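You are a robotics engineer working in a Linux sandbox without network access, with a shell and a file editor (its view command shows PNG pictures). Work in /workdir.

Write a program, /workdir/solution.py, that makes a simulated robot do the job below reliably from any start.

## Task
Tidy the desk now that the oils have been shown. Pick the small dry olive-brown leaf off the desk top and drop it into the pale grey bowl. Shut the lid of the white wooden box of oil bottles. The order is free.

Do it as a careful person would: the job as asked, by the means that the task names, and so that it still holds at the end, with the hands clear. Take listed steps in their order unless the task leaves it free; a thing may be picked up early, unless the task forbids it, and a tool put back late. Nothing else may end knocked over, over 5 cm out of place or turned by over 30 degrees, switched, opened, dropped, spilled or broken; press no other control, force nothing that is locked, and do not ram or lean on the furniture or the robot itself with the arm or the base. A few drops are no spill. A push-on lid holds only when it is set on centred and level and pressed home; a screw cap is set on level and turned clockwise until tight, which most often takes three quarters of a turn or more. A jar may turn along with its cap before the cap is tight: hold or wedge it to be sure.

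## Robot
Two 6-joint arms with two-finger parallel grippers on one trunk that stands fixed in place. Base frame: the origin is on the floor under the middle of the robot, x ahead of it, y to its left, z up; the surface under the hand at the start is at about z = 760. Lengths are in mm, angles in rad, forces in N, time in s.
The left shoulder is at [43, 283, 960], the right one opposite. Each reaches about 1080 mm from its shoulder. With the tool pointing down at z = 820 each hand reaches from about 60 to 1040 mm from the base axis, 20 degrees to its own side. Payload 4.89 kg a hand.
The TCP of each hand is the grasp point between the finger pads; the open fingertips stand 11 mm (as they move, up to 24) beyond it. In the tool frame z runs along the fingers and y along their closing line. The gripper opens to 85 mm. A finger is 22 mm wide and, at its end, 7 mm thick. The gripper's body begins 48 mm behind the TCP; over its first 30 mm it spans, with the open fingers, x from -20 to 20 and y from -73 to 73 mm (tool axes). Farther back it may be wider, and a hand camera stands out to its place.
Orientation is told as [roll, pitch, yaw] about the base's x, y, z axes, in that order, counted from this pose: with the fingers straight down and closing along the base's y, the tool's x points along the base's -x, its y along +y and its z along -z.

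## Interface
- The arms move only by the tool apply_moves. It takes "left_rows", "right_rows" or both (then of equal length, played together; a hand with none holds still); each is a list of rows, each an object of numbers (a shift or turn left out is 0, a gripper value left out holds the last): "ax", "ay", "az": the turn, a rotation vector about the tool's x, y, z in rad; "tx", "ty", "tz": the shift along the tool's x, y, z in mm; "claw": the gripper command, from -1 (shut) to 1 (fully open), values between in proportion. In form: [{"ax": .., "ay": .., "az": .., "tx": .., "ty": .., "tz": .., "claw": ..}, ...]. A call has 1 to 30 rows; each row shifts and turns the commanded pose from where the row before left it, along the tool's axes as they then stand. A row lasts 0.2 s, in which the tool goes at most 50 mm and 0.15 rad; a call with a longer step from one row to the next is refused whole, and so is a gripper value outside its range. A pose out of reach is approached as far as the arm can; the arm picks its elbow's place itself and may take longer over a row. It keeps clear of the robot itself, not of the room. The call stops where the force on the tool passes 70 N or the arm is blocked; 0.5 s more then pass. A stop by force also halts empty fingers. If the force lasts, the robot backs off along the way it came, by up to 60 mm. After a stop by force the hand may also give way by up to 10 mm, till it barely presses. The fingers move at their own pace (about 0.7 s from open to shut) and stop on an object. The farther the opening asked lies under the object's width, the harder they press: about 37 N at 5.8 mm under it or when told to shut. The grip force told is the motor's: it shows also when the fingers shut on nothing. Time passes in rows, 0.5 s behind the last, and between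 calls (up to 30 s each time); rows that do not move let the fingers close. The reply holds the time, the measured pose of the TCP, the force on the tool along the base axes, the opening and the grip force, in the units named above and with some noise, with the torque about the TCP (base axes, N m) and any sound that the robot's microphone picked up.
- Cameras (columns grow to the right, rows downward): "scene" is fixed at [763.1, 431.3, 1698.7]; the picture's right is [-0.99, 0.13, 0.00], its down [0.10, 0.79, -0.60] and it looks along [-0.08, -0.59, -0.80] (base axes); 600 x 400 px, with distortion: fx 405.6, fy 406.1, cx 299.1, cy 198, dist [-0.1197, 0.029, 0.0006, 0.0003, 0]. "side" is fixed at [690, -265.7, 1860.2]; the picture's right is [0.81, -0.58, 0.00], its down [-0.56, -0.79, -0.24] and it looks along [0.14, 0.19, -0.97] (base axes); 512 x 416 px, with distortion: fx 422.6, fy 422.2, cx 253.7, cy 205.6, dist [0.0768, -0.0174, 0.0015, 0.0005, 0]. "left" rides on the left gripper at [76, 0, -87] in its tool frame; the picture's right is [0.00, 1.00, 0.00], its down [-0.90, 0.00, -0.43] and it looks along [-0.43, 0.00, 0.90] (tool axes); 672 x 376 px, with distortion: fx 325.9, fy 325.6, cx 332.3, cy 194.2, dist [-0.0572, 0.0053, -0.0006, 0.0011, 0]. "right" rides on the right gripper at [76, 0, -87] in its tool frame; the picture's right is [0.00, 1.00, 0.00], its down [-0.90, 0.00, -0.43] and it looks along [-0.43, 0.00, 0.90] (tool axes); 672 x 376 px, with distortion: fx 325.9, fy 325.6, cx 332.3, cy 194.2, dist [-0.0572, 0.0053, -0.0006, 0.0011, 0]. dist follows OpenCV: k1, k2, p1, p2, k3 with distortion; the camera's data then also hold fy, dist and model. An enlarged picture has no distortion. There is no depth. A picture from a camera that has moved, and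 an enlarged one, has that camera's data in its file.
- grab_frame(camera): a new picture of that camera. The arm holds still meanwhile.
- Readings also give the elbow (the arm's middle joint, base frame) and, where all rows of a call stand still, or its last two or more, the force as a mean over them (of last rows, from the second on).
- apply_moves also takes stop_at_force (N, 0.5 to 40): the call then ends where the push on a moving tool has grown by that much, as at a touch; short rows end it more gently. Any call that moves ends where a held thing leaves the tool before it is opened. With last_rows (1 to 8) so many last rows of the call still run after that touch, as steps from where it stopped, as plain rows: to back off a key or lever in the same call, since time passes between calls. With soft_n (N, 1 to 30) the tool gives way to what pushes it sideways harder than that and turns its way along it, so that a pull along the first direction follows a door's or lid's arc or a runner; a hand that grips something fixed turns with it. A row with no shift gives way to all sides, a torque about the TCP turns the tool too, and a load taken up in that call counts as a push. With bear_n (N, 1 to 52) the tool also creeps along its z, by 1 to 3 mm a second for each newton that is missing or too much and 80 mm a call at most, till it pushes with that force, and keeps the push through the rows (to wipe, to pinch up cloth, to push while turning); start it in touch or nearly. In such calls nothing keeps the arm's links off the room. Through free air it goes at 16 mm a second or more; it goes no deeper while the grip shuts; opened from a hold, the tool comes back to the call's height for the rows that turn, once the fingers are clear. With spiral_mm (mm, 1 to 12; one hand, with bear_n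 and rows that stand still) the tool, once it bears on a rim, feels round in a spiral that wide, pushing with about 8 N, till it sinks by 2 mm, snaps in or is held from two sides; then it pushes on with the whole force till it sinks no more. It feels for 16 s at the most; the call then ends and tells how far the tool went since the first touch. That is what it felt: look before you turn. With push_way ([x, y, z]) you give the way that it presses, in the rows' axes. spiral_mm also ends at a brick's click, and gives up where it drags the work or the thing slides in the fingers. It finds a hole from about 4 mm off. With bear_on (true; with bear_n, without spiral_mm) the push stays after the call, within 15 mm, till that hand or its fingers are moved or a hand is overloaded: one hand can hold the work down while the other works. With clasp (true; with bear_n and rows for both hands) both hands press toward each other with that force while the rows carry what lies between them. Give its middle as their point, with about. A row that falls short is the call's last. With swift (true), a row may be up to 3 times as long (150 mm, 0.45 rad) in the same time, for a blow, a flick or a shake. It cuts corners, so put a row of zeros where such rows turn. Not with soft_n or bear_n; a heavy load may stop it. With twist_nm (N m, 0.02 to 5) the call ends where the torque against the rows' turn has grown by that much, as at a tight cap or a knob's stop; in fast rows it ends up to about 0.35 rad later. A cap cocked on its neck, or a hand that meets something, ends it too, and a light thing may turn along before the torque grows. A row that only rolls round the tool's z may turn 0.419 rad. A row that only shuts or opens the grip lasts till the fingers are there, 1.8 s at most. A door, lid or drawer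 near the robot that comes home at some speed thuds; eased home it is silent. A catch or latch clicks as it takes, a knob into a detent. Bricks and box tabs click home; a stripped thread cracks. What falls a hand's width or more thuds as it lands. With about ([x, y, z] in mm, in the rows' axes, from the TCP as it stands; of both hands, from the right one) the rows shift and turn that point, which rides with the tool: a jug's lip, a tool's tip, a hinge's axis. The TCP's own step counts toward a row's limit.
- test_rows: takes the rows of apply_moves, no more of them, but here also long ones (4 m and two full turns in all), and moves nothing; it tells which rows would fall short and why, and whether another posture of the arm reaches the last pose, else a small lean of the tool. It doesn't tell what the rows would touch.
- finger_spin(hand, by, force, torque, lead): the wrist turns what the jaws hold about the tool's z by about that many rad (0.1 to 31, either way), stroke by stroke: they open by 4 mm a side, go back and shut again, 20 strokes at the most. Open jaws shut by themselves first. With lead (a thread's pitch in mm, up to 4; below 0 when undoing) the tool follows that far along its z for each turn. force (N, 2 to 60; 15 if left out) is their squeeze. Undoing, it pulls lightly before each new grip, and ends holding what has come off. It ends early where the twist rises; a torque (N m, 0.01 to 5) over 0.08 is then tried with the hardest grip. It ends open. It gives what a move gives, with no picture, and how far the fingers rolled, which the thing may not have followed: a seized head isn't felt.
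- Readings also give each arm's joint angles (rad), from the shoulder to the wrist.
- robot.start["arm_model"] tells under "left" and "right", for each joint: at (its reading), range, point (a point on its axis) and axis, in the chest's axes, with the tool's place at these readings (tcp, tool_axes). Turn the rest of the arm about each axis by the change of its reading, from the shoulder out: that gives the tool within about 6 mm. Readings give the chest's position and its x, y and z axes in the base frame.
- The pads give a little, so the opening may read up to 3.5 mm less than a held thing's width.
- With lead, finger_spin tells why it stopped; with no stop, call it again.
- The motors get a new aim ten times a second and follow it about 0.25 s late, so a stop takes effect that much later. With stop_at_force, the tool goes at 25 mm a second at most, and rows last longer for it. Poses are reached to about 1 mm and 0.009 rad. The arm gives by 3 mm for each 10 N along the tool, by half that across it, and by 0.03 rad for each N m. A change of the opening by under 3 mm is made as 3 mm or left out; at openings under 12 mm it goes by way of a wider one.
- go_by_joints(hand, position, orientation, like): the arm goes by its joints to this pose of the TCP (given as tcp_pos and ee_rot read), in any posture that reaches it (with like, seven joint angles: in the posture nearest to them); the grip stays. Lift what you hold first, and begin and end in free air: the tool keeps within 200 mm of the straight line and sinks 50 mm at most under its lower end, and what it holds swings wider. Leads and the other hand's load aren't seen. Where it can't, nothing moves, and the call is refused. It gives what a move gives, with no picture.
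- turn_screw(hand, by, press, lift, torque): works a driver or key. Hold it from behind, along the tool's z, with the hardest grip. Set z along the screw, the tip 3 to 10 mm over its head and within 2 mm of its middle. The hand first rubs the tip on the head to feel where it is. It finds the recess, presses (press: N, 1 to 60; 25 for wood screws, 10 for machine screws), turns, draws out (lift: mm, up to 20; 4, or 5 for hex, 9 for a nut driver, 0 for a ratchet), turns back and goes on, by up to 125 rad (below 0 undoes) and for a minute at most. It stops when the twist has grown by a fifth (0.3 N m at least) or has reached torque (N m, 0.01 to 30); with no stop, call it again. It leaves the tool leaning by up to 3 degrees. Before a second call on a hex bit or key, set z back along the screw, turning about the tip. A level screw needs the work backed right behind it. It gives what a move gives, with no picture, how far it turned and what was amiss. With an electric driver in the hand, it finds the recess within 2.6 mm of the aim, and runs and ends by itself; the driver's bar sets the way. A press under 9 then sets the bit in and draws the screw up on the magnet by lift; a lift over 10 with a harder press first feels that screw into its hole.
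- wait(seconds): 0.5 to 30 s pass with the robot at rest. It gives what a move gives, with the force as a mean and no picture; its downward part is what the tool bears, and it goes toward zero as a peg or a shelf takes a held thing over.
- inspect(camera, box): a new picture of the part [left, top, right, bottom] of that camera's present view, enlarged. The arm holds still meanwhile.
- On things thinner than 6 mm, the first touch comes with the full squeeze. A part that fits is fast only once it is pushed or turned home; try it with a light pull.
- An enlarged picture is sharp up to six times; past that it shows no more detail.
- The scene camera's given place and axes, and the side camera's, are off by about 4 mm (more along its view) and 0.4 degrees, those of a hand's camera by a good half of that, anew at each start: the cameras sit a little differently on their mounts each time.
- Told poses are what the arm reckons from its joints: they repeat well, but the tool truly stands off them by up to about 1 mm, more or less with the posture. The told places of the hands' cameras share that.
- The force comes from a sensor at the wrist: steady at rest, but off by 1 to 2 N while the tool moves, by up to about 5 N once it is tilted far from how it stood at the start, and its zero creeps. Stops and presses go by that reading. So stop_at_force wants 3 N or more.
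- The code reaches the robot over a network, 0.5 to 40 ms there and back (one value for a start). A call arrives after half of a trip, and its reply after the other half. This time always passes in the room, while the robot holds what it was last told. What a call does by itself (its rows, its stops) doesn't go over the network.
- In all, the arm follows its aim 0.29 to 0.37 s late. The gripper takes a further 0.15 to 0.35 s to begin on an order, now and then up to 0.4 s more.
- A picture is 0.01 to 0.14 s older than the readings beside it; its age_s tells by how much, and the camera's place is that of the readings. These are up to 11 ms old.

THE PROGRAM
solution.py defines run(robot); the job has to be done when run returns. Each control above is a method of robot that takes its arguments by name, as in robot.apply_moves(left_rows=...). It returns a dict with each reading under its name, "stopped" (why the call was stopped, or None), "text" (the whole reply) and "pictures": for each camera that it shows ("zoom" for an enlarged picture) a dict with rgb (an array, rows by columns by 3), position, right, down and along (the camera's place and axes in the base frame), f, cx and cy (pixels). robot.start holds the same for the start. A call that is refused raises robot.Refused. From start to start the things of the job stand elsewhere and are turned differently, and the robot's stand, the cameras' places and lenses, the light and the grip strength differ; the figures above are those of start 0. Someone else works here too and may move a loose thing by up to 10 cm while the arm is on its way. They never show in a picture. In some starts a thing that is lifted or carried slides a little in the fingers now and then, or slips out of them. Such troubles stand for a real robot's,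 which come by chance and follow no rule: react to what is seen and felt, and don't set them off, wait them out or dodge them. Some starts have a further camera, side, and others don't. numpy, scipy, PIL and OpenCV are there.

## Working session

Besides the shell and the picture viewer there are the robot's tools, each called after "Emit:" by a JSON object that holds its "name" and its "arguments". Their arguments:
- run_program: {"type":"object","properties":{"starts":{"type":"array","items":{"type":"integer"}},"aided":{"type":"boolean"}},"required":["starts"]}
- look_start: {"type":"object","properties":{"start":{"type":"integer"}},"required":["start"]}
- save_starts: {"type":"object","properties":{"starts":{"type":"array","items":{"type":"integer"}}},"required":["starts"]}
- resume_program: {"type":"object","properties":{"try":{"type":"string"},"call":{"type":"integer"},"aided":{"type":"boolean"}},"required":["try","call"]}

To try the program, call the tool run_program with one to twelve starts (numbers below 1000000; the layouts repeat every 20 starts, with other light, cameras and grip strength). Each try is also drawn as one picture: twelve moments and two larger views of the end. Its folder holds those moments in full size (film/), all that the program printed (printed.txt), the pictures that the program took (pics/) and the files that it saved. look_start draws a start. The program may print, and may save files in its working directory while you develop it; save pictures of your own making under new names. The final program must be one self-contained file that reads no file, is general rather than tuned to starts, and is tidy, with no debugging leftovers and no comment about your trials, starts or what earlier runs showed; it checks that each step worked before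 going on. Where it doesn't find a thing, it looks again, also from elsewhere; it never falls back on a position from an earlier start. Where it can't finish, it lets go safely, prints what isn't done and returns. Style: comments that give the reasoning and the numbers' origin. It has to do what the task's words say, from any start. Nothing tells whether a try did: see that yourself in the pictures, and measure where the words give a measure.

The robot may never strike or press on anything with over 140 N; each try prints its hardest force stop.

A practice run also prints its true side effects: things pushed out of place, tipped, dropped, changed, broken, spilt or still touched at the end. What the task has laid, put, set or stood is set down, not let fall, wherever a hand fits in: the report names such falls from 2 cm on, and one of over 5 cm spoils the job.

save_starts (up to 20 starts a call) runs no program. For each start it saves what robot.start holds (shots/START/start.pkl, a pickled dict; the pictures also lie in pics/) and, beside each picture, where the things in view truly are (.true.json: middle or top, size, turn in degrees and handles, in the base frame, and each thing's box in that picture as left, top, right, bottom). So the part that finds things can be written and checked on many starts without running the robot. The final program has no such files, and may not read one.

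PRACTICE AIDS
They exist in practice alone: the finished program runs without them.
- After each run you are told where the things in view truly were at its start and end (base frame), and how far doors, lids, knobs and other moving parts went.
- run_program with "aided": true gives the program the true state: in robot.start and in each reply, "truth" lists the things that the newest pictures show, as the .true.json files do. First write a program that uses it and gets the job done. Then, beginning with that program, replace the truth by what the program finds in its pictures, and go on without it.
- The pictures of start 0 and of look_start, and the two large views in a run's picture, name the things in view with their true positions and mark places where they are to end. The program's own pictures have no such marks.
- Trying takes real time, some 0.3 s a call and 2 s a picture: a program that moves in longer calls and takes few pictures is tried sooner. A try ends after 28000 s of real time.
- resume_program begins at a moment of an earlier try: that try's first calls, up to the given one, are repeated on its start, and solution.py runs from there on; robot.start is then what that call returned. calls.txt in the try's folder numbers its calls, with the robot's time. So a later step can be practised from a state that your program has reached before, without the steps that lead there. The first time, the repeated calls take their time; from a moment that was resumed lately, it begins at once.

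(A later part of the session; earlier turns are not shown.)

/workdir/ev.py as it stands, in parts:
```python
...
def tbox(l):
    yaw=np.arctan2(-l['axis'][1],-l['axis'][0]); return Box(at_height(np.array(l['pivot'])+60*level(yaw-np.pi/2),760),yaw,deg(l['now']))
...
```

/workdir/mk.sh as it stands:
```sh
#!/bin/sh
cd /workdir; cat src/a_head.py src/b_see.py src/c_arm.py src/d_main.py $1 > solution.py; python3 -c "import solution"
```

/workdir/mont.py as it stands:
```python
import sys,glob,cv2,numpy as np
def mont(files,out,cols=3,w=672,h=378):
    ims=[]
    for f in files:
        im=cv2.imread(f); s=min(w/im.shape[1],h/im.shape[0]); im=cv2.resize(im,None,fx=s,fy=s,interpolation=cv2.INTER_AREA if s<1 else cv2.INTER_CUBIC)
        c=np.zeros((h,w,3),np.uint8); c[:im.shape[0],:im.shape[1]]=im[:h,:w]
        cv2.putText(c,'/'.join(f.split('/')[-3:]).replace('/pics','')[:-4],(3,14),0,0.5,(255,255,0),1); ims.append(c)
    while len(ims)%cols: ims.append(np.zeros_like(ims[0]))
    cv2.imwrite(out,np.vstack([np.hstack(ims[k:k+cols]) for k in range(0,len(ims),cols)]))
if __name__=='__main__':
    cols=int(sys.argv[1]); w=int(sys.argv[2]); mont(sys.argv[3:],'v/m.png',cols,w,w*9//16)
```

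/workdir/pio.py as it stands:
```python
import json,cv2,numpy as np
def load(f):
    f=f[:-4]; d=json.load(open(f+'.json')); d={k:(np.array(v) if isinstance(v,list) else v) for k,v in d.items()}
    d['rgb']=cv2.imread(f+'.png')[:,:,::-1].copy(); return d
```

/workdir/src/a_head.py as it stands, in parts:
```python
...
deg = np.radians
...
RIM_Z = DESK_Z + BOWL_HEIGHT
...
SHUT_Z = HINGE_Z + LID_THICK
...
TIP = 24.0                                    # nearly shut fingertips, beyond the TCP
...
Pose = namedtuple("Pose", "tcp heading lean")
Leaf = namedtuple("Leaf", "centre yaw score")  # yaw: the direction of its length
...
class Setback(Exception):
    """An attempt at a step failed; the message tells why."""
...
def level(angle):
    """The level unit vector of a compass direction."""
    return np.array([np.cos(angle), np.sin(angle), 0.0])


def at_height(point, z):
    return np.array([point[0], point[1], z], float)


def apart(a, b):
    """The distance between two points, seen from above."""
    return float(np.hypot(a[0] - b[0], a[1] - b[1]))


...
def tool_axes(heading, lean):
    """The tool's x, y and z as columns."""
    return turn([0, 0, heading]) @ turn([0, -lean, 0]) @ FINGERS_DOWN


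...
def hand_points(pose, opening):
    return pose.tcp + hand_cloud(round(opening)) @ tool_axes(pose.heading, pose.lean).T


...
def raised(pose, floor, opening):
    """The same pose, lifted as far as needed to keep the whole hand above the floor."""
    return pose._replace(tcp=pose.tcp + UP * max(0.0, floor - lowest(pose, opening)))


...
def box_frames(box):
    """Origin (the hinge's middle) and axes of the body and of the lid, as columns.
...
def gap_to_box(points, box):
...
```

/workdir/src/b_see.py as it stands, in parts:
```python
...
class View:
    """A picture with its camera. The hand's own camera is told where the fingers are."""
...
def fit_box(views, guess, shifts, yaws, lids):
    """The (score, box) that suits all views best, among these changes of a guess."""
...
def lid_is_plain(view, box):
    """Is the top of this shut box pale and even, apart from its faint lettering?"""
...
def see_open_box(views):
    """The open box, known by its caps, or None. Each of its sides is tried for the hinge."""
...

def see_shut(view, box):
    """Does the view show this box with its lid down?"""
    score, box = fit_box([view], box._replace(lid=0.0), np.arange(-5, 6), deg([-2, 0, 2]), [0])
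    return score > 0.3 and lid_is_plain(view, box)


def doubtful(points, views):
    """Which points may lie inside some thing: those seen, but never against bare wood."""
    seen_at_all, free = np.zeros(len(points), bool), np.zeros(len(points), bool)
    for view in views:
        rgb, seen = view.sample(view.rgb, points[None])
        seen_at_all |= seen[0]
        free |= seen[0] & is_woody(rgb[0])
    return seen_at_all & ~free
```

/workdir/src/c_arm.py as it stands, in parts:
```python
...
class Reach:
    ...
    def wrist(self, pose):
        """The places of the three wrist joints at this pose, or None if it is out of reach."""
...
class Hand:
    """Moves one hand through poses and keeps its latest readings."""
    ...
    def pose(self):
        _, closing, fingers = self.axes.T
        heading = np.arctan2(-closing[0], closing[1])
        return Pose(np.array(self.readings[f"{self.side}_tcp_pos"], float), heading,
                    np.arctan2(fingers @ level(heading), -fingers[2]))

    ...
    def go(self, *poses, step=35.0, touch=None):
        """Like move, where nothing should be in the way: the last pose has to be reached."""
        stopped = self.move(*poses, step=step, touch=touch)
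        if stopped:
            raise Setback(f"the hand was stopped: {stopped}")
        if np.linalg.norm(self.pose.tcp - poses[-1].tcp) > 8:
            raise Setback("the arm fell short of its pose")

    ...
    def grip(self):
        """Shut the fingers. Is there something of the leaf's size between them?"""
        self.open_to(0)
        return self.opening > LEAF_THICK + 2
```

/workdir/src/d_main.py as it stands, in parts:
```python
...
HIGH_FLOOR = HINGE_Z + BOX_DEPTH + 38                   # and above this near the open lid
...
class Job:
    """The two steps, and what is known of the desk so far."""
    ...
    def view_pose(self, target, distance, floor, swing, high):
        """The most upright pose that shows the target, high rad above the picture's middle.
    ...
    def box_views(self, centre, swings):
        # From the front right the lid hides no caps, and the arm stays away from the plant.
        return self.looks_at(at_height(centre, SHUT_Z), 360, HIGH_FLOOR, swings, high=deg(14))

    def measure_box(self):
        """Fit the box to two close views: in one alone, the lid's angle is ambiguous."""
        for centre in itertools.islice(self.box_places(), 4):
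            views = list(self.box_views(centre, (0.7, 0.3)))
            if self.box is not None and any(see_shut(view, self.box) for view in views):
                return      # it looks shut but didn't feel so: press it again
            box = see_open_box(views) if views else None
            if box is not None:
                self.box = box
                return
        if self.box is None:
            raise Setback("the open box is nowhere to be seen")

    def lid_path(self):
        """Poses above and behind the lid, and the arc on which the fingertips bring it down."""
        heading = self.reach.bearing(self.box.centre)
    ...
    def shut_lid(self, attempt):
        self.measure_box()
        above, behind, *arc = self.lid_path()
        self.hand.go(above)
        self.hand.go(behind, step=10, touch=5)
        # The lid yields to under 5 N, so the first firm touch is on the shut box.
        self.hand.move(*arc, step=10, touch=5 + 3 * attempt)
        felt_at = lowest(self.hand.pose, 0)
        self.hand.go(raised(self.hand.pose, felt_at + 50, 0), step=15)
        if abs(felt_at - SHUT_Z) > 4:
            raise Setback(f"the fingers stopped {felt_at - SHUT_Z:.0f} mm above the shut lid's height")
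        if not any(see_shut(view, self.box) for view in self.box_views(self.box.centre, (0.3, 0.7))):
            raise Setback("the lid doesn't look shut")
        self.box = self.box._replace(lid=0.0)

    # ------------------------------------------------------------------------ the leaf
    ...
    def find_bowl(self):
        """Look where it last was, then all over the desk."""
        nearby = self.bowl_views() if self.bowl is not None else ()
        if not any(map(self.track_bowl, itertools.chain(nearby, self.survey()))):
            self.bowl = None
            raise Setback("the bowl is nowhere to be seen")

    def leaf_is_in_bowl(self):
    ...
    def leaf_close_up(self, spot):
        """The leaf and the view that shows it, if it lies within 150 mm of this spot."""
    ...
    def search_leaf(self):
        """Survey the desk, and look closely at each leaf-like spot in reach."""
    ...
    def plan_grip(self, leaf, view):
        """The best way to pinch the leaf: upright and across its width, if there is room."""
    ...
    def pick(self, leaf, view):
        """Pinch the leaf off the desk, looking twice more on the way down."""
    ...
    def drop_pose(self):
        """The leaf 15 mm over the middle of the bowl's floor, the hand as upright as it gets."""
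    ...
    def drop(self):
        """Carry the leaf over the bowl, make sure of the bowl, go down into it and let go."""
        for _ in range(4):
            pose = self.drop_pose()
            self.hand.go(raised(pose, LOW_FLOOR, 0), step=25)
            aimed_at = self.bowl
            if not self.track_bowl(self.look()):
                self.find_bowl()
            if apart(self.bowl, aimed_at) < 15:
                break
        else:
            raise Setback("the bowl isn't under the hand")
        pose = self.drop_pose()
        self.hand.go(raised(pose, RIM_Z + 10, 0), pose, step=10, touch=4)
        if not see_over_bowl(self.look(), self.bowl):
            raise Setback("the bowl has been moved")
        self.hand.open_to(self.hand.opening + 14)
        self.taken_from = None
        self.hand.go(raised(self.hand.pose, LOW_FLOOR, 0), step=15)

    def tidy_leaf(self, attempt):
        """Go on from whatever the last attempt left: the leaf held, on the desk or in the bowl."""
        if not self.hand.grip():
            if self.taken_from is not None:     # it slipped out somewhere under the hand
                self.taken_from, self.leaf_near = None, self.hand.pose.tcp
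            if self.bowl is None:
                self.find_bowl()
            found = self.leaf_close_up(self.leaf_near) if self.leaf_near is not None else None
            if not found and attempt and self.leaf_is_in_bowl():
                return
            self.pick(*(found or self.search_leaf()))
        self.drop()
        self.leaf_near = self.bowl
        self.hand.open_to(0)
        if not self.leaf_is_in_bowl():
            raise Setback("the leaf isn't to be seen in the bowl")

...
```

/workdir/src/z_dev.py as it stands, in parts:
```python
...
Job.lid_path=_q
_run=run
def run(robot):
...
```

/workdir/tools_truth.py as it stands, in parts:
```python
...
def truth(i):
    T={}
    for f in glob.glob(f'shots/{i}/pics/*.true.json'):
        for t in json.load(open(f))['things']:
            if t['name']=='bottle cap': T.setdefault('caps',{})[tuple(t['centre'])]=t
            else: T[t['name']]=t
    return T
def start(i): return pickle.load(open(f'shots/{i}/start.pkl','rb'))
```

Emit:
{"name": "run_program", "arguments": {"starts": [41,42,43], "aided": true}}

```text
start 41: the program ran to its end; ended at 64 s after 41 calls; force stops 0; side effects: none; picture: runs/010_start41/film.png
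truly, at the start (base frame, mm): dry leaf middle [981.0, -185.0, 762.0], turned 10.0 degrees; slop bowl middle [803.0, -208.0, 794.0], turned 107.0 degrees; oil box lid middle [921.0, 140.0, 883.0], turned to 86.1 degrees (shut 0.0, open 108.0); taro plant middle [786.0, 272.0, 957.0], turned -45.0 degrees; shaker lid middle [680.0, 187.0, 830.0], turned -35.0 degrees; fish food shaker middle [680.0, 187.0, 797.0], turned -35.0 degrees; fish bowl middle [806.0, 267.0, 839.0], turned -45.0 degrees
truly, at the end (base frame, mm): dry leaf middle [727.0, -186.0, 770.0], turned 18.0 degrees; slop bowl middle [740.0, -177.0, 794.0], turned 105.0 degrees; oil box lid middle [900.0, 71.0, 838.0], turned to -0.0 degrees (shut 0.0, open 108.0); bottle cap middle [859.0, 49.0, 816.0], turned 15.0 degrees; bottle cap middle [891.0, 35.0, 816.0], turned 10.0 degrees; bottle cap middle [922.0, 24.0, 816.0], turned -17.0 degrees; bottle cap middle [869.0, 79.0, 816.0], turned 3.0 degrees; bottle cap middle [899.0, 71.0, 816.0], turned -39.0 degrees; bottle cap middle [932.0, 61.0, 816.0], turned -4.0 degrees; oil bottle middle [899.0, 71.0, 793.0], turned -39.0 degrees; oil box middle [900.0, 71.0, 791.0], turned -17.0 degrees; bottle cap middle [880.0, 111.0, 816.0], turned 0.0 degrees; bottle cap middle [912.0, 106.0, 816.0], turned 19.0 degrees; bottle cap middle [945.0, 96.0, 816.0], turned 27.0 degrees; shaker lid middle [680.0, 187.0, 830.0], turned -35.0 degrees; ctrl key middle [1088.0, -121.0, 771.0], slid to -0.0 (shut 0.0, open 2.0)
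truly, parts that move: oil box lid turns from 0 (shut) to 108 (open) degrees: 86.1 at the start, -0 to 86.1 on the way, -0 at the end; ctrl key slides from 0 (shut) to 2 (open) mm: -0 at the start, -0 to -0 on the way, -0 at the end; fn key slides from 0 (shut) to 2 (open) mm: -0 at the start, -0 to -0 on the way, -0 at the end; alt key slides from 0 (shut) to 2 (open) mm: -0 at the start, -0 to -0 on the way, -0 at the end; shift key slides from 0 (shut) to 2 (open) mm: -0 at the start, -0 to -0 on the way, -0 at the end; letter z key slides from 0 (shut) to 2 (open) mm: -0 at the start, -0 to -0 on the way, -0 at the end; caps key slides from 0 (shut) to 2 (open) mm: -0 at the start, -0 to -0 on the way, -0 at the end; letter x key slides from 0 (shut) to 2 (open) mm: -0 at the start, -0 to -0 on the way, -0 at the end
box yaw -17 lid 87 err [ 1. -2.] lid 1
grip at [ 981. -188.] hd 7 lean 15 askew 0 gap 11
The lid is shut.
The leaf lies in the bowl.

start 42: the program ran to its end; ended at 67 s after 39 calls; force stops 0; side effects: none; picture: runs/010_start42/film.png
truly, at the start (base frame, mm): dry leaf middle [714.0, -177.0, 762.0], turned 75.0 degrees; slop bowl middle [857.0, -231.0, 794.0], turned -82.0 degrees; oil box lid middle [815.0, 175.0, 883.0], turned to 86.1 degrees (shut 0.0, open 108.0); taro plant middle [680.0, 307.0, 957.0], turned -45.0 degrees; shaker lid middle [574.0, 223.0, 830.0], turned -35.0 degrees; fish food shaker middle [574.0, 223.0, 797.0], turned -35.0 degrees; fish bowl middle [700.0, 303.0, 839.0], turned -45.0 degrees; bottle cap middle [774.0, 146.0, 816.0], turned 0.0 degrees; bottle cap middle [763.0, 115.0, 816.0], turned 3.0 degrees; bottle cap middle [753.0, 84.0, 816.0], turned 15.0 degrees; oil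 bottle middle [763.0, 115.0, 793.0], turned 3.0 degrees; bottle cap middle [806.0, 141.0, 816.0], turned 19.0 degrees; bottle cap middle [793.0, 106.0, 816.0], turned -39.0 degrees; bottle cap middle [785.0, 70.0, 816.0], turned 10.0 degrees; table lamp middle [887.0, 383.0, 1065.0], turned -45.0 degrees; oil bottle middle [806.0, 141.0, 793.0], turned 19.0 degrees
truly, at the end (base frame, mm): dry leaf middle [870.0, -231.0, 770.0], turned 10.0 degrees; slop bowl middle [857.0, -231.0, 794.0], turned -82.0 degrees; oil box lid middle [794.0, 106.0, 838.0], turned to -0.0 degrees (shut 0.0, open 108.0); fn key middle [1000.0, -105.0, 771.0], slid to -0.0 (shut 0.0, open 2.0); ctrl key middle [982.0, -86.0, 771.0], slid to -0.0 (shut 0.0, open 2.0); alt key middle [1017.0, -123.0, 771.0], slid to -0.0 (shut 0.0, open 2.0); shift key middle [1003.0, -79.0, 771.0], slid to -0.0 (shut 0.0, open 2.0); letter z key middle [1027.0, -103.0, 771.0], slid to -0.0 (shut 0.0, open 2.0); letter x key middle [1040.0, -117.0, 771.0], slid to -0.0 (shut 0.0, open 2.0); space key middle [1070.0, -177.0, 771.0], slid to -0.0 (shut 0.0, open 2.0); letter c key middle [1053.0, -130.0, 771.0], slid to -0.0 (shut 0.0, open 2.0); letter v key middle [1066.0, -144.0, 771.0], slid to -0.0 (shut 0.0, open 2.0); letter a key middle [1035.0, -82.0, 771.0], slid to -0.0 (shut 0.0, open 2.0); caps key middle [1014.0, -61.0, 771.0], slid to -0.0 (shut 0.0, open 2.0); letter b key middle [1079.0, -158.0, 771.0], slid to -0.0 (shut 0.0, open 2.0); letter s key middle [1048.0, -96.0, 771.0], slid to -0.0 (shut 0.0, open 2.0)
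truly, parts that move: oil box lid turns from 0 (shut) to 108 (open) degrees: 86.1 at the start, -0 to 86.1 on the way, -0 at the end; left desk drawer slides from 0 (shut) to 330 (open) mm: 0 at the start, 0 to 0 on the way, 0 at the end; ctrl key slides from 0 (shut) to 2 (open) mm: -0 at the start, -0 to -0 on the way, -0 at the end; fn key slides from 0 (shut) to 2 (open) mm: -0 at the start, -0 to -0 on the way, -0 at the end; alt key slides from 0 (shut) to 2 (open) mm: -0 at the start, -0 to -0 on the way, -0 at the end; shift key slides from 0 (shut) to 2 (open) mm: -0 at the start, -0 to -0 on the way, -0 at the end; letter z key slides from 0 (shut) to 2 (open) mm: -0 at the start, -0 to -0 on the way, -0 at the end; letter x key slides from 0 (shut) to 2 (open) mm: -0 at the start, -0 to -0 on the way, -0 at the end
box yaw -17 lid 87 err [2. 0.] lid 1
grip at [ 717. -177.] hd 88 lean -20 askew 15 gap 19
The lid is shut.
The leaf lies in the bowl.

start 43: the program ran to its end; ended at 65 s after 39 calls; force stops 0; side effects: none; picture: runs/010_start43/film.png
truly, at the start (base frame, mm): dry leaf middle [803.0, -83.0, 762.0], turned 119.0 degrees; slop bowl middle [706.0, -190.0, 794.0], turned 166.0 degrees; oil box lid middle [886.0, 175.0, 883.0], turned to 86.1 degrees (shut 0.0, open 108.0); taro plant middle [751.0, 307.0, 957.0], turned -45.0 degrees; shaker lid middle [645.0, 223.0, 830.0], turned -35.0 degrees; fish food shaker middle [645.0, 223.0, 797.0], turned -35.0 degrees; fish bowl middle [771.0, 303.0, 839.0], turned -45.0 degrees; bottle cap middle [824.0, 84.0, 816.0], turned 15.0 degrees; bottle cap middle [834.0, 115.0, 816.0], turned 3.0 degrees; bottle cap middle [845.0, 146.0, 816.0], turned 0.0 degrees
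truly, at the end (base frame, mm): dry leaf middle [718.0, -185.0, 770.0], turned 20.0 degrees; slop bowl middle [706.0, -190.0, 794.0], turned 166.0 degrees; oil box lid middle [865.0, 106.0, 838.0], turned to -0.0 degrees (shut 0.0, open 108.0); bottle cap middle [824.0, 84.0, 816.0], turned 15.0 degrees; bottle cap middle [855.0, 70.0, 816.0], turned 10.0 degrees; bottle cap middle [887.0, 59.0, 816.0], turned -17.0 degrees; left desk drawer middle [687.0, -32.0, 666.0], slid to 0.0 (shut 0.0, open 330.0); oil bottle middle [824.0, 84.0, 793.0], turned 15.0 degrees; oil bottle middle [855.0, 70.0, 793.0], turned 10.0 degrees; bottle cap middle [834.0, 115.0, 816.0], turned 3.0 degrees; bottle cap middle [863.0, 106.0, 816.0], turned -39.0 degrees; bottle cap middle [897.0, 96.0, 816.0], turned -4.0 degrees; oil bottle middle [834.0, 115.0, 793.0], turned 3.0 degrees; oil bottle middle [863.0, 106.0, 793.0], turned -39.0 degrees; oil box middle [865.0, 106.0, 791.0], turned -17.0 degrees; oil bottle middle [897.0, 96.0, 793.0], turned -4.0 degrees
truly, parts that move: oil box lid turns from 0 (shut) to 108 (open) degrees: 86.1 at the start, -0 to 86.1 on the way, -0 at the end; left desk drawer slides from 0 (shut) to 330 (open) mm: 0 at the start, 0 to 0 on the way, 0 at the end
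box yaw -17 lid 85 err [-2.  0.] lid -1
grip at [803. -82.] hd 88 lean 0 askew -30 gap 20
The lid is shut.
The leaf lies in the bowl.
```

View /workdir/runs/010_start41/film.png

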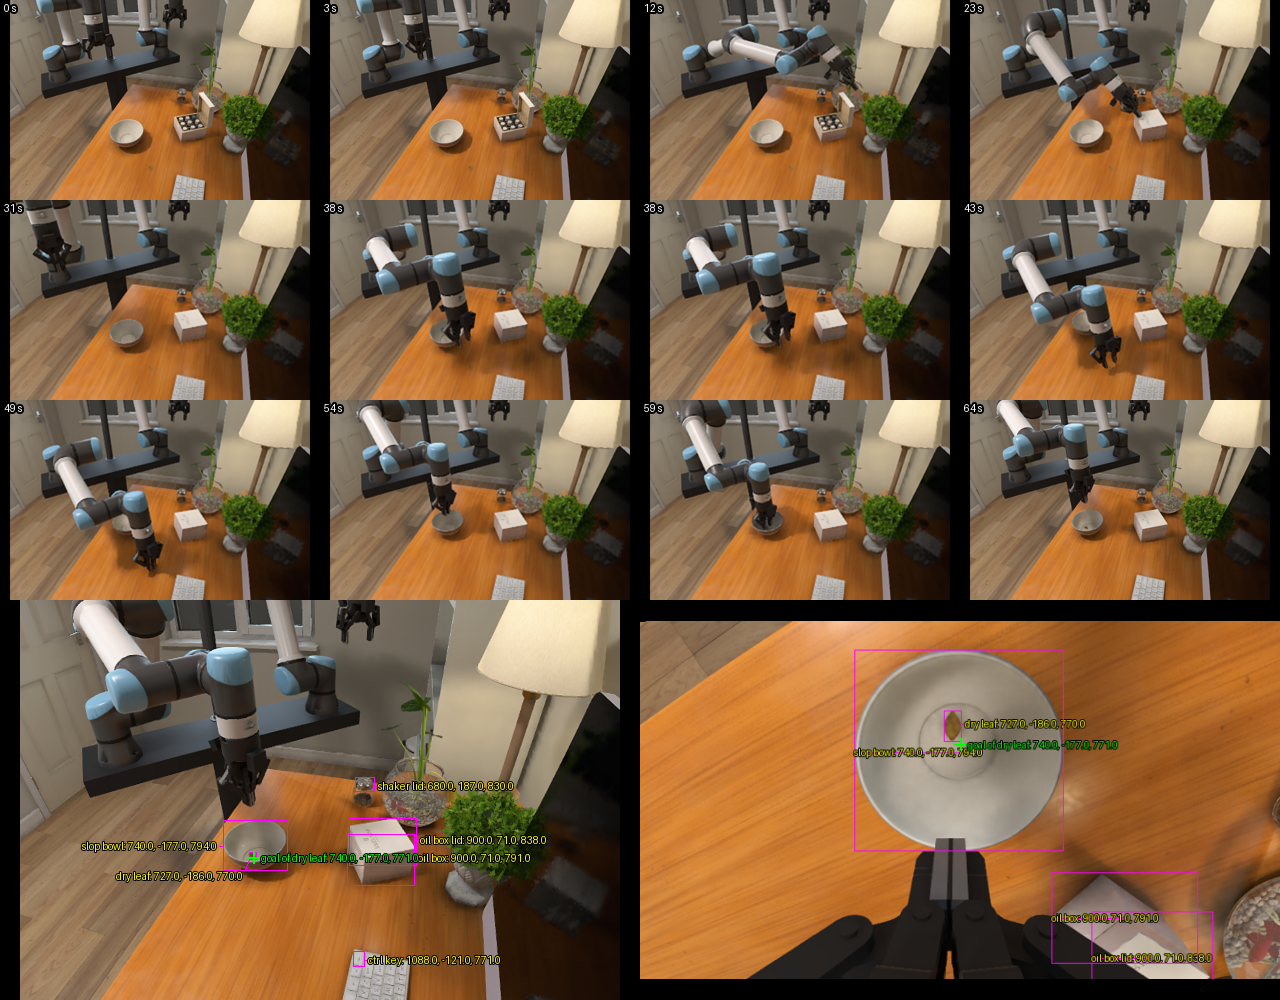

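```bash
cd /workdir && python3 mont.py 3 600 $(ls runs/010_start41/pics/*right.png | grep -v 000_); cut -c1-150 runs/010_start41/calls.txt | head -50
```

```text
1 1.5 s apply_moves
2 3.3 s apply_moves
3 3.4 s grab_frame
4 6.7 s apply_moves
5 6.7 s grab_frame
6 8.2 s apply_moves
7 8.3 s grab_frame
8 11.6 s apply_moves
9 14.3 s apply_moves
10 23.4 s apply_moves
11 24.9 s apply_moves
12 26.7 s apply_moves
13 26.8 s grab_frame
14 27.6 s apply_moves
15 30.9 s apply_moves
16 30.9 s grab_frame
17 31.9 s apply_moves
18 31.9 s grab_frame
19 35.4 s apply_moves
20 35.5 s grab_frame
21 37.5 s apply_moves
22 38.6 s apply_moves
23 38.6 s grab_frame
24 42.7 s apply_moves
25 42.8 s grab_frame
26 44.4 s apply_moves
27 46.0 s apply_moves
28 47.5 s apply_moves
29 48.5 s apply_moves
30 50.6 s apply_moves
31 52.7 s apply_moves
32 52.8 s grab_frame
33 54.1 s apply_moves
34 54.1 s grab_frame
35 58.1 s apply_moves
36 58.1 s grab_frame
37 59.4 s apply_moves
38 61.2 s apply_moves
39 62.5 s apply_moves
40 63.7 s apply_moves
41 63.8 s grab_frame
```

View /workdir/v/m.png

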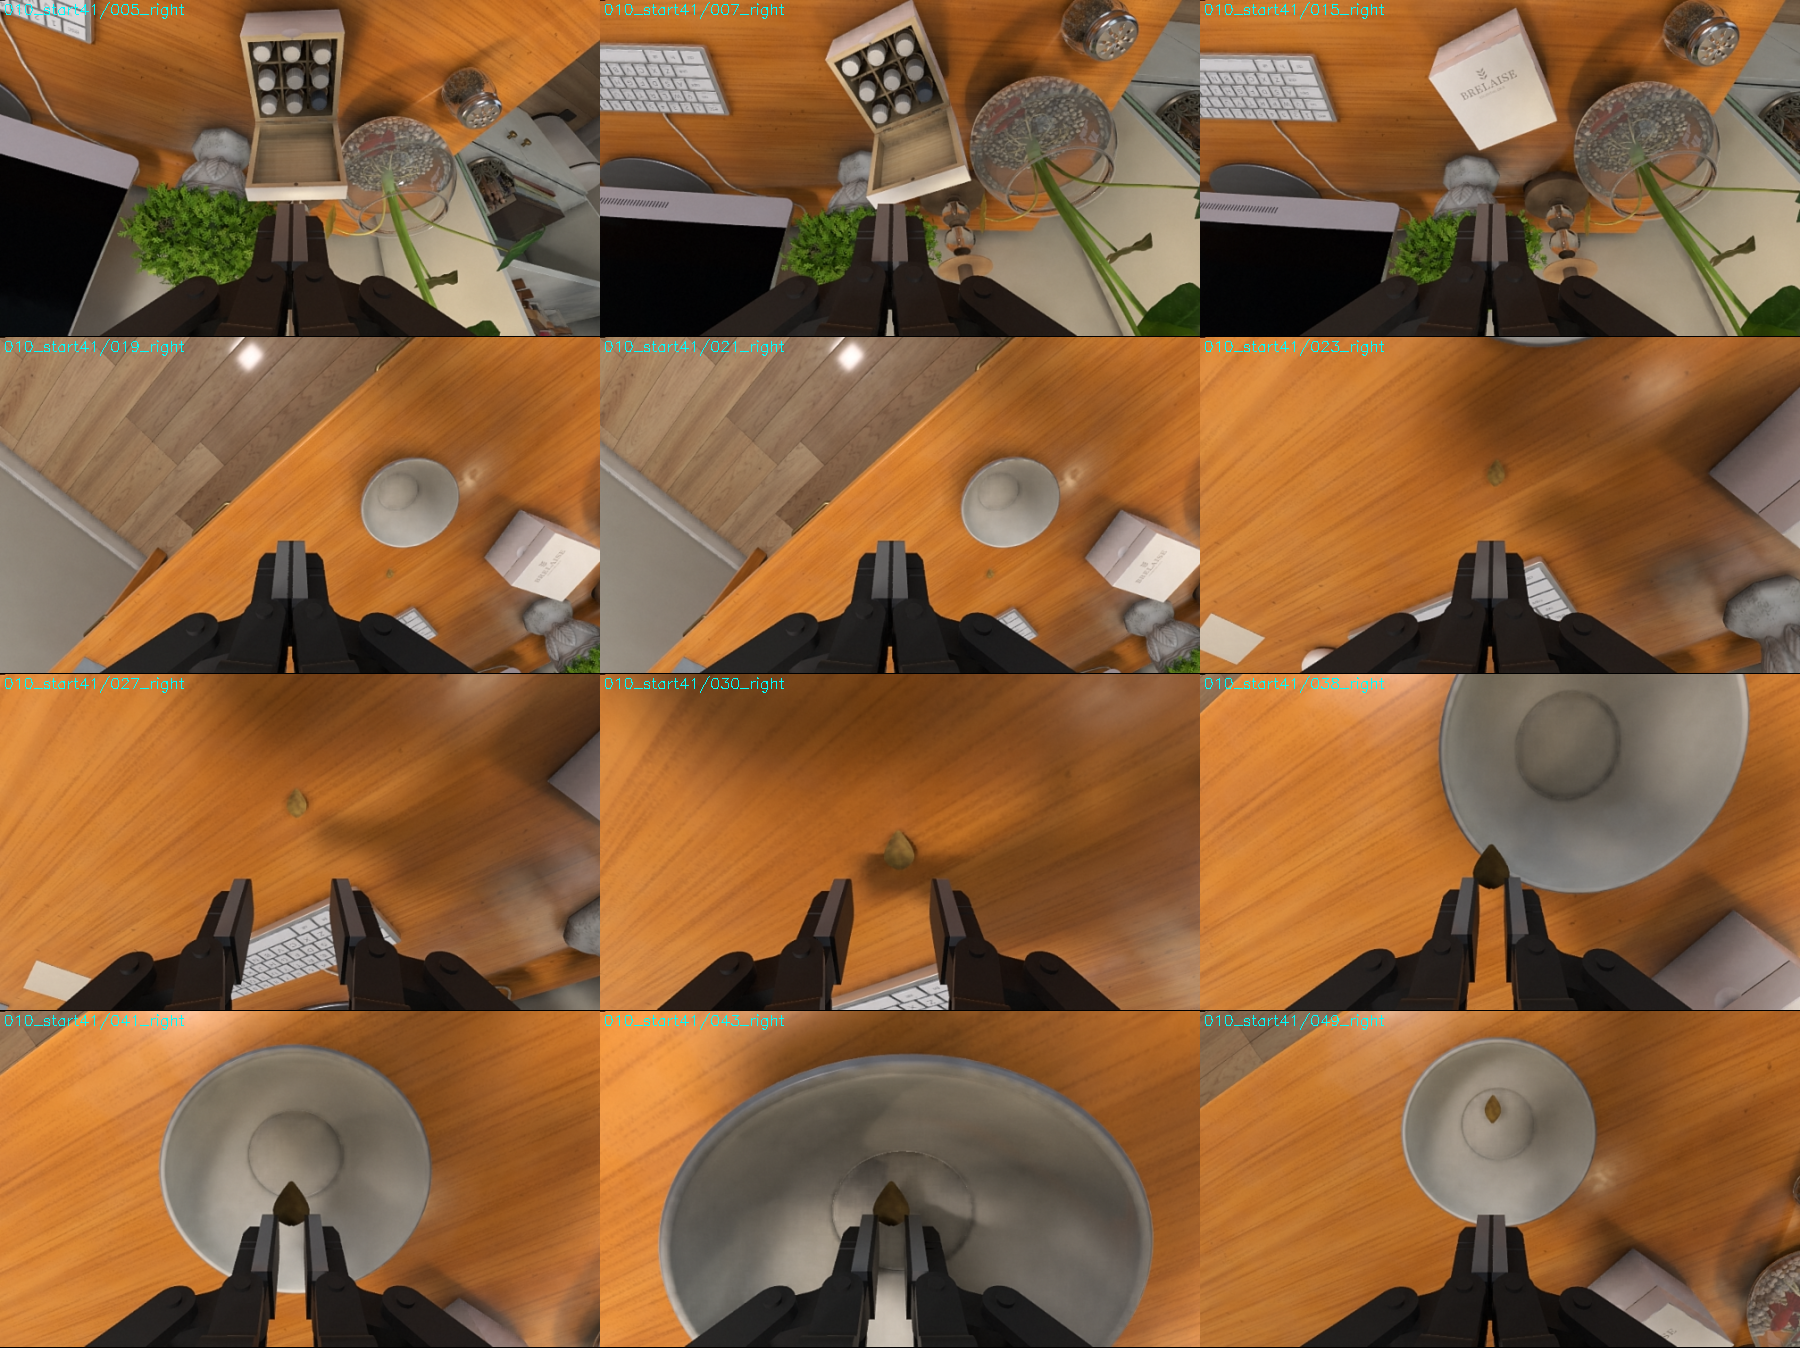

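```bash
cd /workdir && cat carve.py body.py; python3 -c "
import numpy as np; g=np.load('green.npy'); print(g.shape,g.min(0),g.max(0))"
```

```text
from lib import *; from tools_truth import *
u=unit([0.956,-0.292,0]); v=np.array([-u[1],u[0],0])
us=np.arange(-350,400,6); vs=np.arange(-200,400,6); zs=np.arange(800,1200,8)
G=np.stack(np.meshgrid(us,vs,zs,indexing='ij'),-1).reshape(-1,3).astype(np.float32)
hit=np.zeros(len(G)); n=np.zeros(len(G))
for i in range(20):
    s=start(i); H=np.array(truth(i)['oil box lid']['pivot']); H[2]=0
    P=H+G[:,:1]*u+G[:,1:2]*v+G[:,2:]*[0,0,1]
    for c in('scene','side'):
        pic=s['pictures'][c]; im=pic['rgb'].astype(float)
        g=((im[...,1]>im[...,0]*1.03)&(im[...,1]>im[...,2]*1.4)&(im[...,1]>25)).astype(np.uint8)
        g=cv2.dilate(cv2.morphologyEx(g,cv2.MORPH_CLOSE,np.ones((5,5))),np.ones((3,3)))
        q=np.round(project(pic,P)).astype(int); ok=(q[:,0]>=0)&(q[:,1]>=0)&(q[:,0]<g.shape[1])&(q[:,1]<g.shape[0])
        n+=ok; hit[ok]+=g[q[ok,1],q[ok,0]]
occ=(hit/np.maximum(n,1)>0.72)&(n>8)
np.save('green.npy',G[occ])
Q=G[occ]
tiles=[]
for z0,z1 in((800,900),(900,960),(960,1020),(1020,1200)):
    im=np.full((600,750,3),255,np.uint8)
    for a in range(-300,400,100): cv2.line(im,(a+350,0),(a+350,600),(220,220,220)); cv2.line(im,(0,400-a),(750,400-a),(220,220,220))
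    for a,b,z in Q[(Q[:,2]>=z0)&(Q[:,2]<z1)]: cv2.circle(im,(int(a+350),int(400-b)),3,(0,150,0),-1)
    cv2.rectangle(im,(350-56,400),(350+56,520),(0,0,255)); cv2.rectangle(im,(350-56,400+8),(350+56,400-25),(255,0,0))
    H=np.array([847,128,0])
    for c,r in(((735,267,0),92),((610,187,0),31),((923,348,0),116)):
        d=np.array(c)-H; cv2.circle(im,(int(350+d@u),int(400-d@v)),r,(0,0,0))
    d=unit([0.83,0.55,0]); cv2.arrowedLine(im,(int(350-250*d@u),int(400+250*d@v)),(350,400),(200,0,200))
    cv2.putText(im,f'z {z0}-{z1}',(5,20),0,0.7,(0,0,0),2); tiles.append(im)
cv2.imwrite('v/m.png',np.vstack([np.hstack(tiles[:2]),np.hstack(tiles[2:])]))
def run(robot):
    A=Arm(robot)
    # left hand as a side-on camera
    def goL(p,R):
        L=Arm(robot); L.last={'right_tcp_pos':robot.start['left_tcp_pos'],'right_ee_rot':robot.start['left_ee_rot']}
        r=robot.apply_moves(left_rows=L.rows([(p,R)])); print(r['left_tcp_pos'],r['stopped'],r['left_elbow'])
    goL((420,330,1170),tool(0,0))
    cam=robot.start['pictures']['side']; c=cam['position']; print(c)
    p=np.array([600,-200,1050.])
    az=np.arctan2(p[1]-c[1],p[0]-c[0])
    for a,claw in ((az,-0.25),(az-np.pi/2,-0.25),(az-np.pi/2,1),(az,-0.72)):
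        A.go([(p,tool(a,0))],claw=claw)
        u,v=project(cam,p+[0,0,70])[0]
        robot.inspect(camera='side',box=[int(max(0,u-100)),int(max(0,v-90)),int(u+100),int(v+90)])
        robot.grab_frame(camera='right')
        np.save(f'pose{len(POS)}.npy',np.c_[A.R,A.p]); POS.append(1)
POS=[]
(29362, 3) [-284.  -32.  800.] [ 238.  394. 1144.]
```

```bash
cd /workdir && cat > t5.py <<'E'
from ev import *
from scipy.spatial import cKDTree
G=np.load('green.npy'); tree=cKDTree(G)
class R: pass
done=set()
for i in range(20):
    r=R(); r.start=start(i); T=truth(i); J=Job(r); J.hand.readings=dict(r.start,right_width=0)
    box=tbox(T['oil box lid']); key=tuple(box.centre.round())
    if key in done: continue
    done.add(key); J.box=box
    hinge,body,_=box_frames(box)
    def g(P):
        L=(P-at_height(hinge,0))@body*[1,-1,1]; return tree.query(L)[0].min()
    P=J.lid_path(); lean=P[0].lean; hd=P[0].heading; out=[]
    for o in(66,72,78):
        _,_,lid=box_frames(box); p=Pose(hinge+lid@[-15,103,o]-TIP*tool_axes(hd,lean)[:,2],hd,lean)
        a=raised(p,970,0)
        W=J.reach.wrist(a)
        out.append((o,round(gap_to_box(hand_points(p,0),box).min()),round(min(g(hand_points(q,0)) for q in(p,a))),None if W is None else round(g(W))))
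    V=[J.view_pose(at_height(box.centre,SHUT_Z),360,HIGH_FLOOR,s,deg(14)) for s in(.7,.3)]
    print(i,key[:2],round(np.degrees(lean)),out,'view',[round(g(hand_points(v,0))) for v in V])
E
python3 t5.py
cat > t6.py <<'E'
from ev import *
class R: pass
rng=np.random.default_rng(0); n=0; bad=0; badd=0; Ts=[]
for rep in range(6):
  for i in range(20):
    r=R(); r.start=start(i); T=truth(i); J=Job(r); J.hand.readings=dict(r.start,right_width=0)
    J.box=tbox(T['oil box lid'])._replace(lid=0.)
    bowl=at_height(T['slop bowl']['centre'],RIM_Z); c=at_height(T['dry leaf']['centre'],760)
    mode=rep%3; d=level(rng.uniform(0,7))
    if mode==0: c=c+d*rng.uniform(50,100)
    elif mode==1: bowl=bowl+d*rng.uniform(50,100)
    else: c=at_height(bowl,760)+d*rng.uniform(55,110)
    if mode<2 and apart(c,bowl)<95: continue
    gb=gap_to_box(c[None],J.box)[0]
    if gb<20: continue
    J.bowl=bowl; leaf=Leaf(c,rng.uniform(0,7),1); n+=1; t=time.time()
    import types
    v=View(r.start['pictures']['scene']); v.clear[:]=0
    try: g=J.plan_grip(leaf,v)
    except Setback: bad+=1; print('no grip',i,mode,c[:2].round(),'r',round(apart(c,bowl)),'dir',round(np.degrees(np.arctan2(*(c-bowl)[1::-1]))),'box',round(gb),'reach',round(apart(c,[43,-283])))
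    Ts.append(time.time()-t)
    try: J.drop_pose()
    except Setback: badd+=1; print('no drop',i,bowl)
print(n,bad,badd,max(Ts))
E
python3 t6.py
```

```text
0 (np.float64(830.0), np.float64(71.0)) 30 [(66, 14, 21, 62), (72, 17, 17, 60), (78, 18, 14, 57)] view [156, 123]
1 (np.float64(901.0), np.float64(71.0)) 45 [(66, 6, 18, 64), (72, 6, 15, 60), (78, 7, 10, None)] view [194, 136]
2 (np.float64(795.0), np.float64(107.0)) 30 [(66, 13, 27, 67), (72, 17, 23, 64), (78, 18, 19, 61)] view [160, 127]
3 (np.float64(865.0), np.float64(107.0)) 40 [(66, 9, 23, 65), (72, 10, 20, None), (78, 10, 15, None)] view [191, 142]
4 (np.float64(830.0), np.float64(142.0)) 40 [(66, 9, 27, 70), (72, 10, 24, None), (78, 10, 20, None)] view [174, 147]
10 (np.float64(865.0), np.float64(36.0)) 30 [(66, 14, 16, 58), (72, 17, 13, 55), (78, 18, 8, None)] view [174, 118]
17 (np.float64(830.0), np.float64(72.0)) 30 [(66, 14, 22, 63), (72, 17, 18, 60), (78, 18, 14, 57)] view [156, 123]
no grip 14 0 [831.  52.] r 217 dir 68 box 26 reach 856
no grip 0 2 [1025. -487.] r 83 dir -56 box 509 reach 1002
no grip 3 2 [ 657. -239.] r 69 dir -135 box 334 reach 616
no grip 4 2 [ 937. -169.] r 67 dir -4 box 248 reach 901
no grip 8 2 [ 748. -177.] r 75 dir 25 box 200 reach 713
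no grip 11 2 [ 979. -219.] r 78 dir -30 box 264 reach 939
no grip 12 2 [ 857. -217.] r 75 dir 4 box 254 reach 817
no grip 13 2 [ 758. -237.] r 70 dir -98 box 300 reach 716
no grip 14 2 [ 809. -130.] r 62 dir 19 box 206 reach 781
no grip 15 2 [ 911. -267.] r 76 dir 24 box 300 reach 869
no grip 17 2 [ 954. -403.] r 70 dir 124 box 411 reach 919
no grip 18 2 [ 905. -160.] r 83 dir -7 box 193 reach 870
no grip 19 2 [818. -24.] r 72 dir 39 box 79 reach 817
no grip 0 2 [1039. -371.] r 77 dir 38 box 407 reach 1000
no grip 2 2 [ 822. -282.] r 62 dir -125 box 315 reach 779
no grip 4 2 [ 836. -211.] r 57 dir -126 box 281 reach 797
no grip 7 2 [697. -53.] r 77 dir 69 box 121 reach 693
no grip 9 2 [ 938. -221.] r 70 dir -69 box 256 reach 898
no grip 10 2 [ 796. -201.] r 86 dir -14 box 186 reach 757
no grip 11 2 [ 972. -179.] r 60 dir 0 box 224 reach 934
no grip 12 2 [ 739. -174.] r 65 dir 132 box 245 reach 705
no grip 16 2 [ 747. -210.] r 67 dir -137 box 209 reach 708
no grip 17 2 [1087. -453.] r 94 dir 5 box 502 reach 1058
no grip 19 2 [749.  16.] r 87 dir 99 box 67 reach 766
109 24 0 2.6775100231170654
```

```bash
cd /workdir && python3 - <<'E'
s=open('src/b_see.py').read()
a=s.index('def see_shut'); b=s.index('def doubtful')
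s=s[:a]+'''def see_shut_box(view, box):
    """The box with its lid down, where it was or else within 10 cm of there; or None."""
    shut = box._replace(lid=0.0)
    for shifts, yaws in ((np.arange(-6, 7, 2), [0]), (np.arange(-104, 105, 2), np.arange(-30, 31, 3))):
        _, found = fit_box([view], shut, shifts, deg(yaws), [0])
        score, found = fit_box([view], found, np.arange(-2, 3), deg(np.arange(-2, 3)), [0])
        if score > 0.3 and lid_is_plain(view, found):
            return found
    return None


'''+s[b:]
open('src/b_see.py','w').write(s)
s=open('src/d_main.py').read()
s=s.replace('''            if self.box is not None and any(see_shut(view, self.box) for view in views):
                return      # it looks shut but didn't feel so: press it again
            box = see_open_box(views) if views else None
            if box is not None:
                self.box = box
                return
''','''            box = see_open_box(views) if views else None
            if box is None and views and self.box is not None:
                shut = see_shut_box(views[-1], self.box)
                if shut is not None:    # it looks shut but didn't feel so: go over it again
                    box = shut._replace(lid=self.box.lid)
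            if box is not None:
                self.box = box
                return
''')
s=s.replace('''        if not any(see_shut(view, self.box) for view in self.box_views(self.box.centre, (0.3, 0.7))):
            raise Setback("the lid doesn't look shut")
        self.box = self.box._replace(lid=0.0)
''','''        for view in self.box_views(self.box.centre, (0.3, 0.7)):
            shut = see_shut_box(view, self.box)
            if shut is not None:
                self.box = shut
                return
        raise Setback("the lid doesn't look shut")
''')
s=s.replace('''            if self.bowl is None:
                self.find_bowl()
            found = self.leaf_close_up(self.leaf_near) if self.leaf_near is not None else None
            if not found and attempt and self.leaf_is_in_bowl():
                return
            self.pick(*(found or self.search_leaf()))
''','''            found = self.leaf_close_up(self.leaf_near) if self.leaf_near is not None else None
            if not found and self.bowl is not None and self.leaf_is_in_bowl():
                return
            leaf, view = found or self.search_leaf()
            if self.bowl is None:
                self.find_bowl()
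            self.pick(leaf, view)
''')
s=s.replace('''        pose = self.drop_pose()
        self.hand.go(raised(pose, RIM_Z + 10, 0), pose, step=10, touch=4)
''','''        pose = self.drop_pose()
        self.hand.go(raised(pose, RIM_Z + 10, 0), pose, step=10, touch=4)
        if not self.hand.grip():
            raise Setback("the leaf has slipped out")
''')
open('src/d_main.py','w').write(s)
s=open('src/z_dev.py').read()
s=s.replace("_run=run",'''_at=Job.attempts
_go=Hand.go
def _g(self,*a,**k):
    try: _go(self,*a,**k)
    except Setback:
        print('   at',self.pose.tcp.round(),'t',self.readings['time_s'],'w',self.opening); raise
Hand.go=_g
_run=run''')
open('src/z_dev.py','w').write(s)
E
./mk.sh src/z_dev.py
```

```text
(no output)
```

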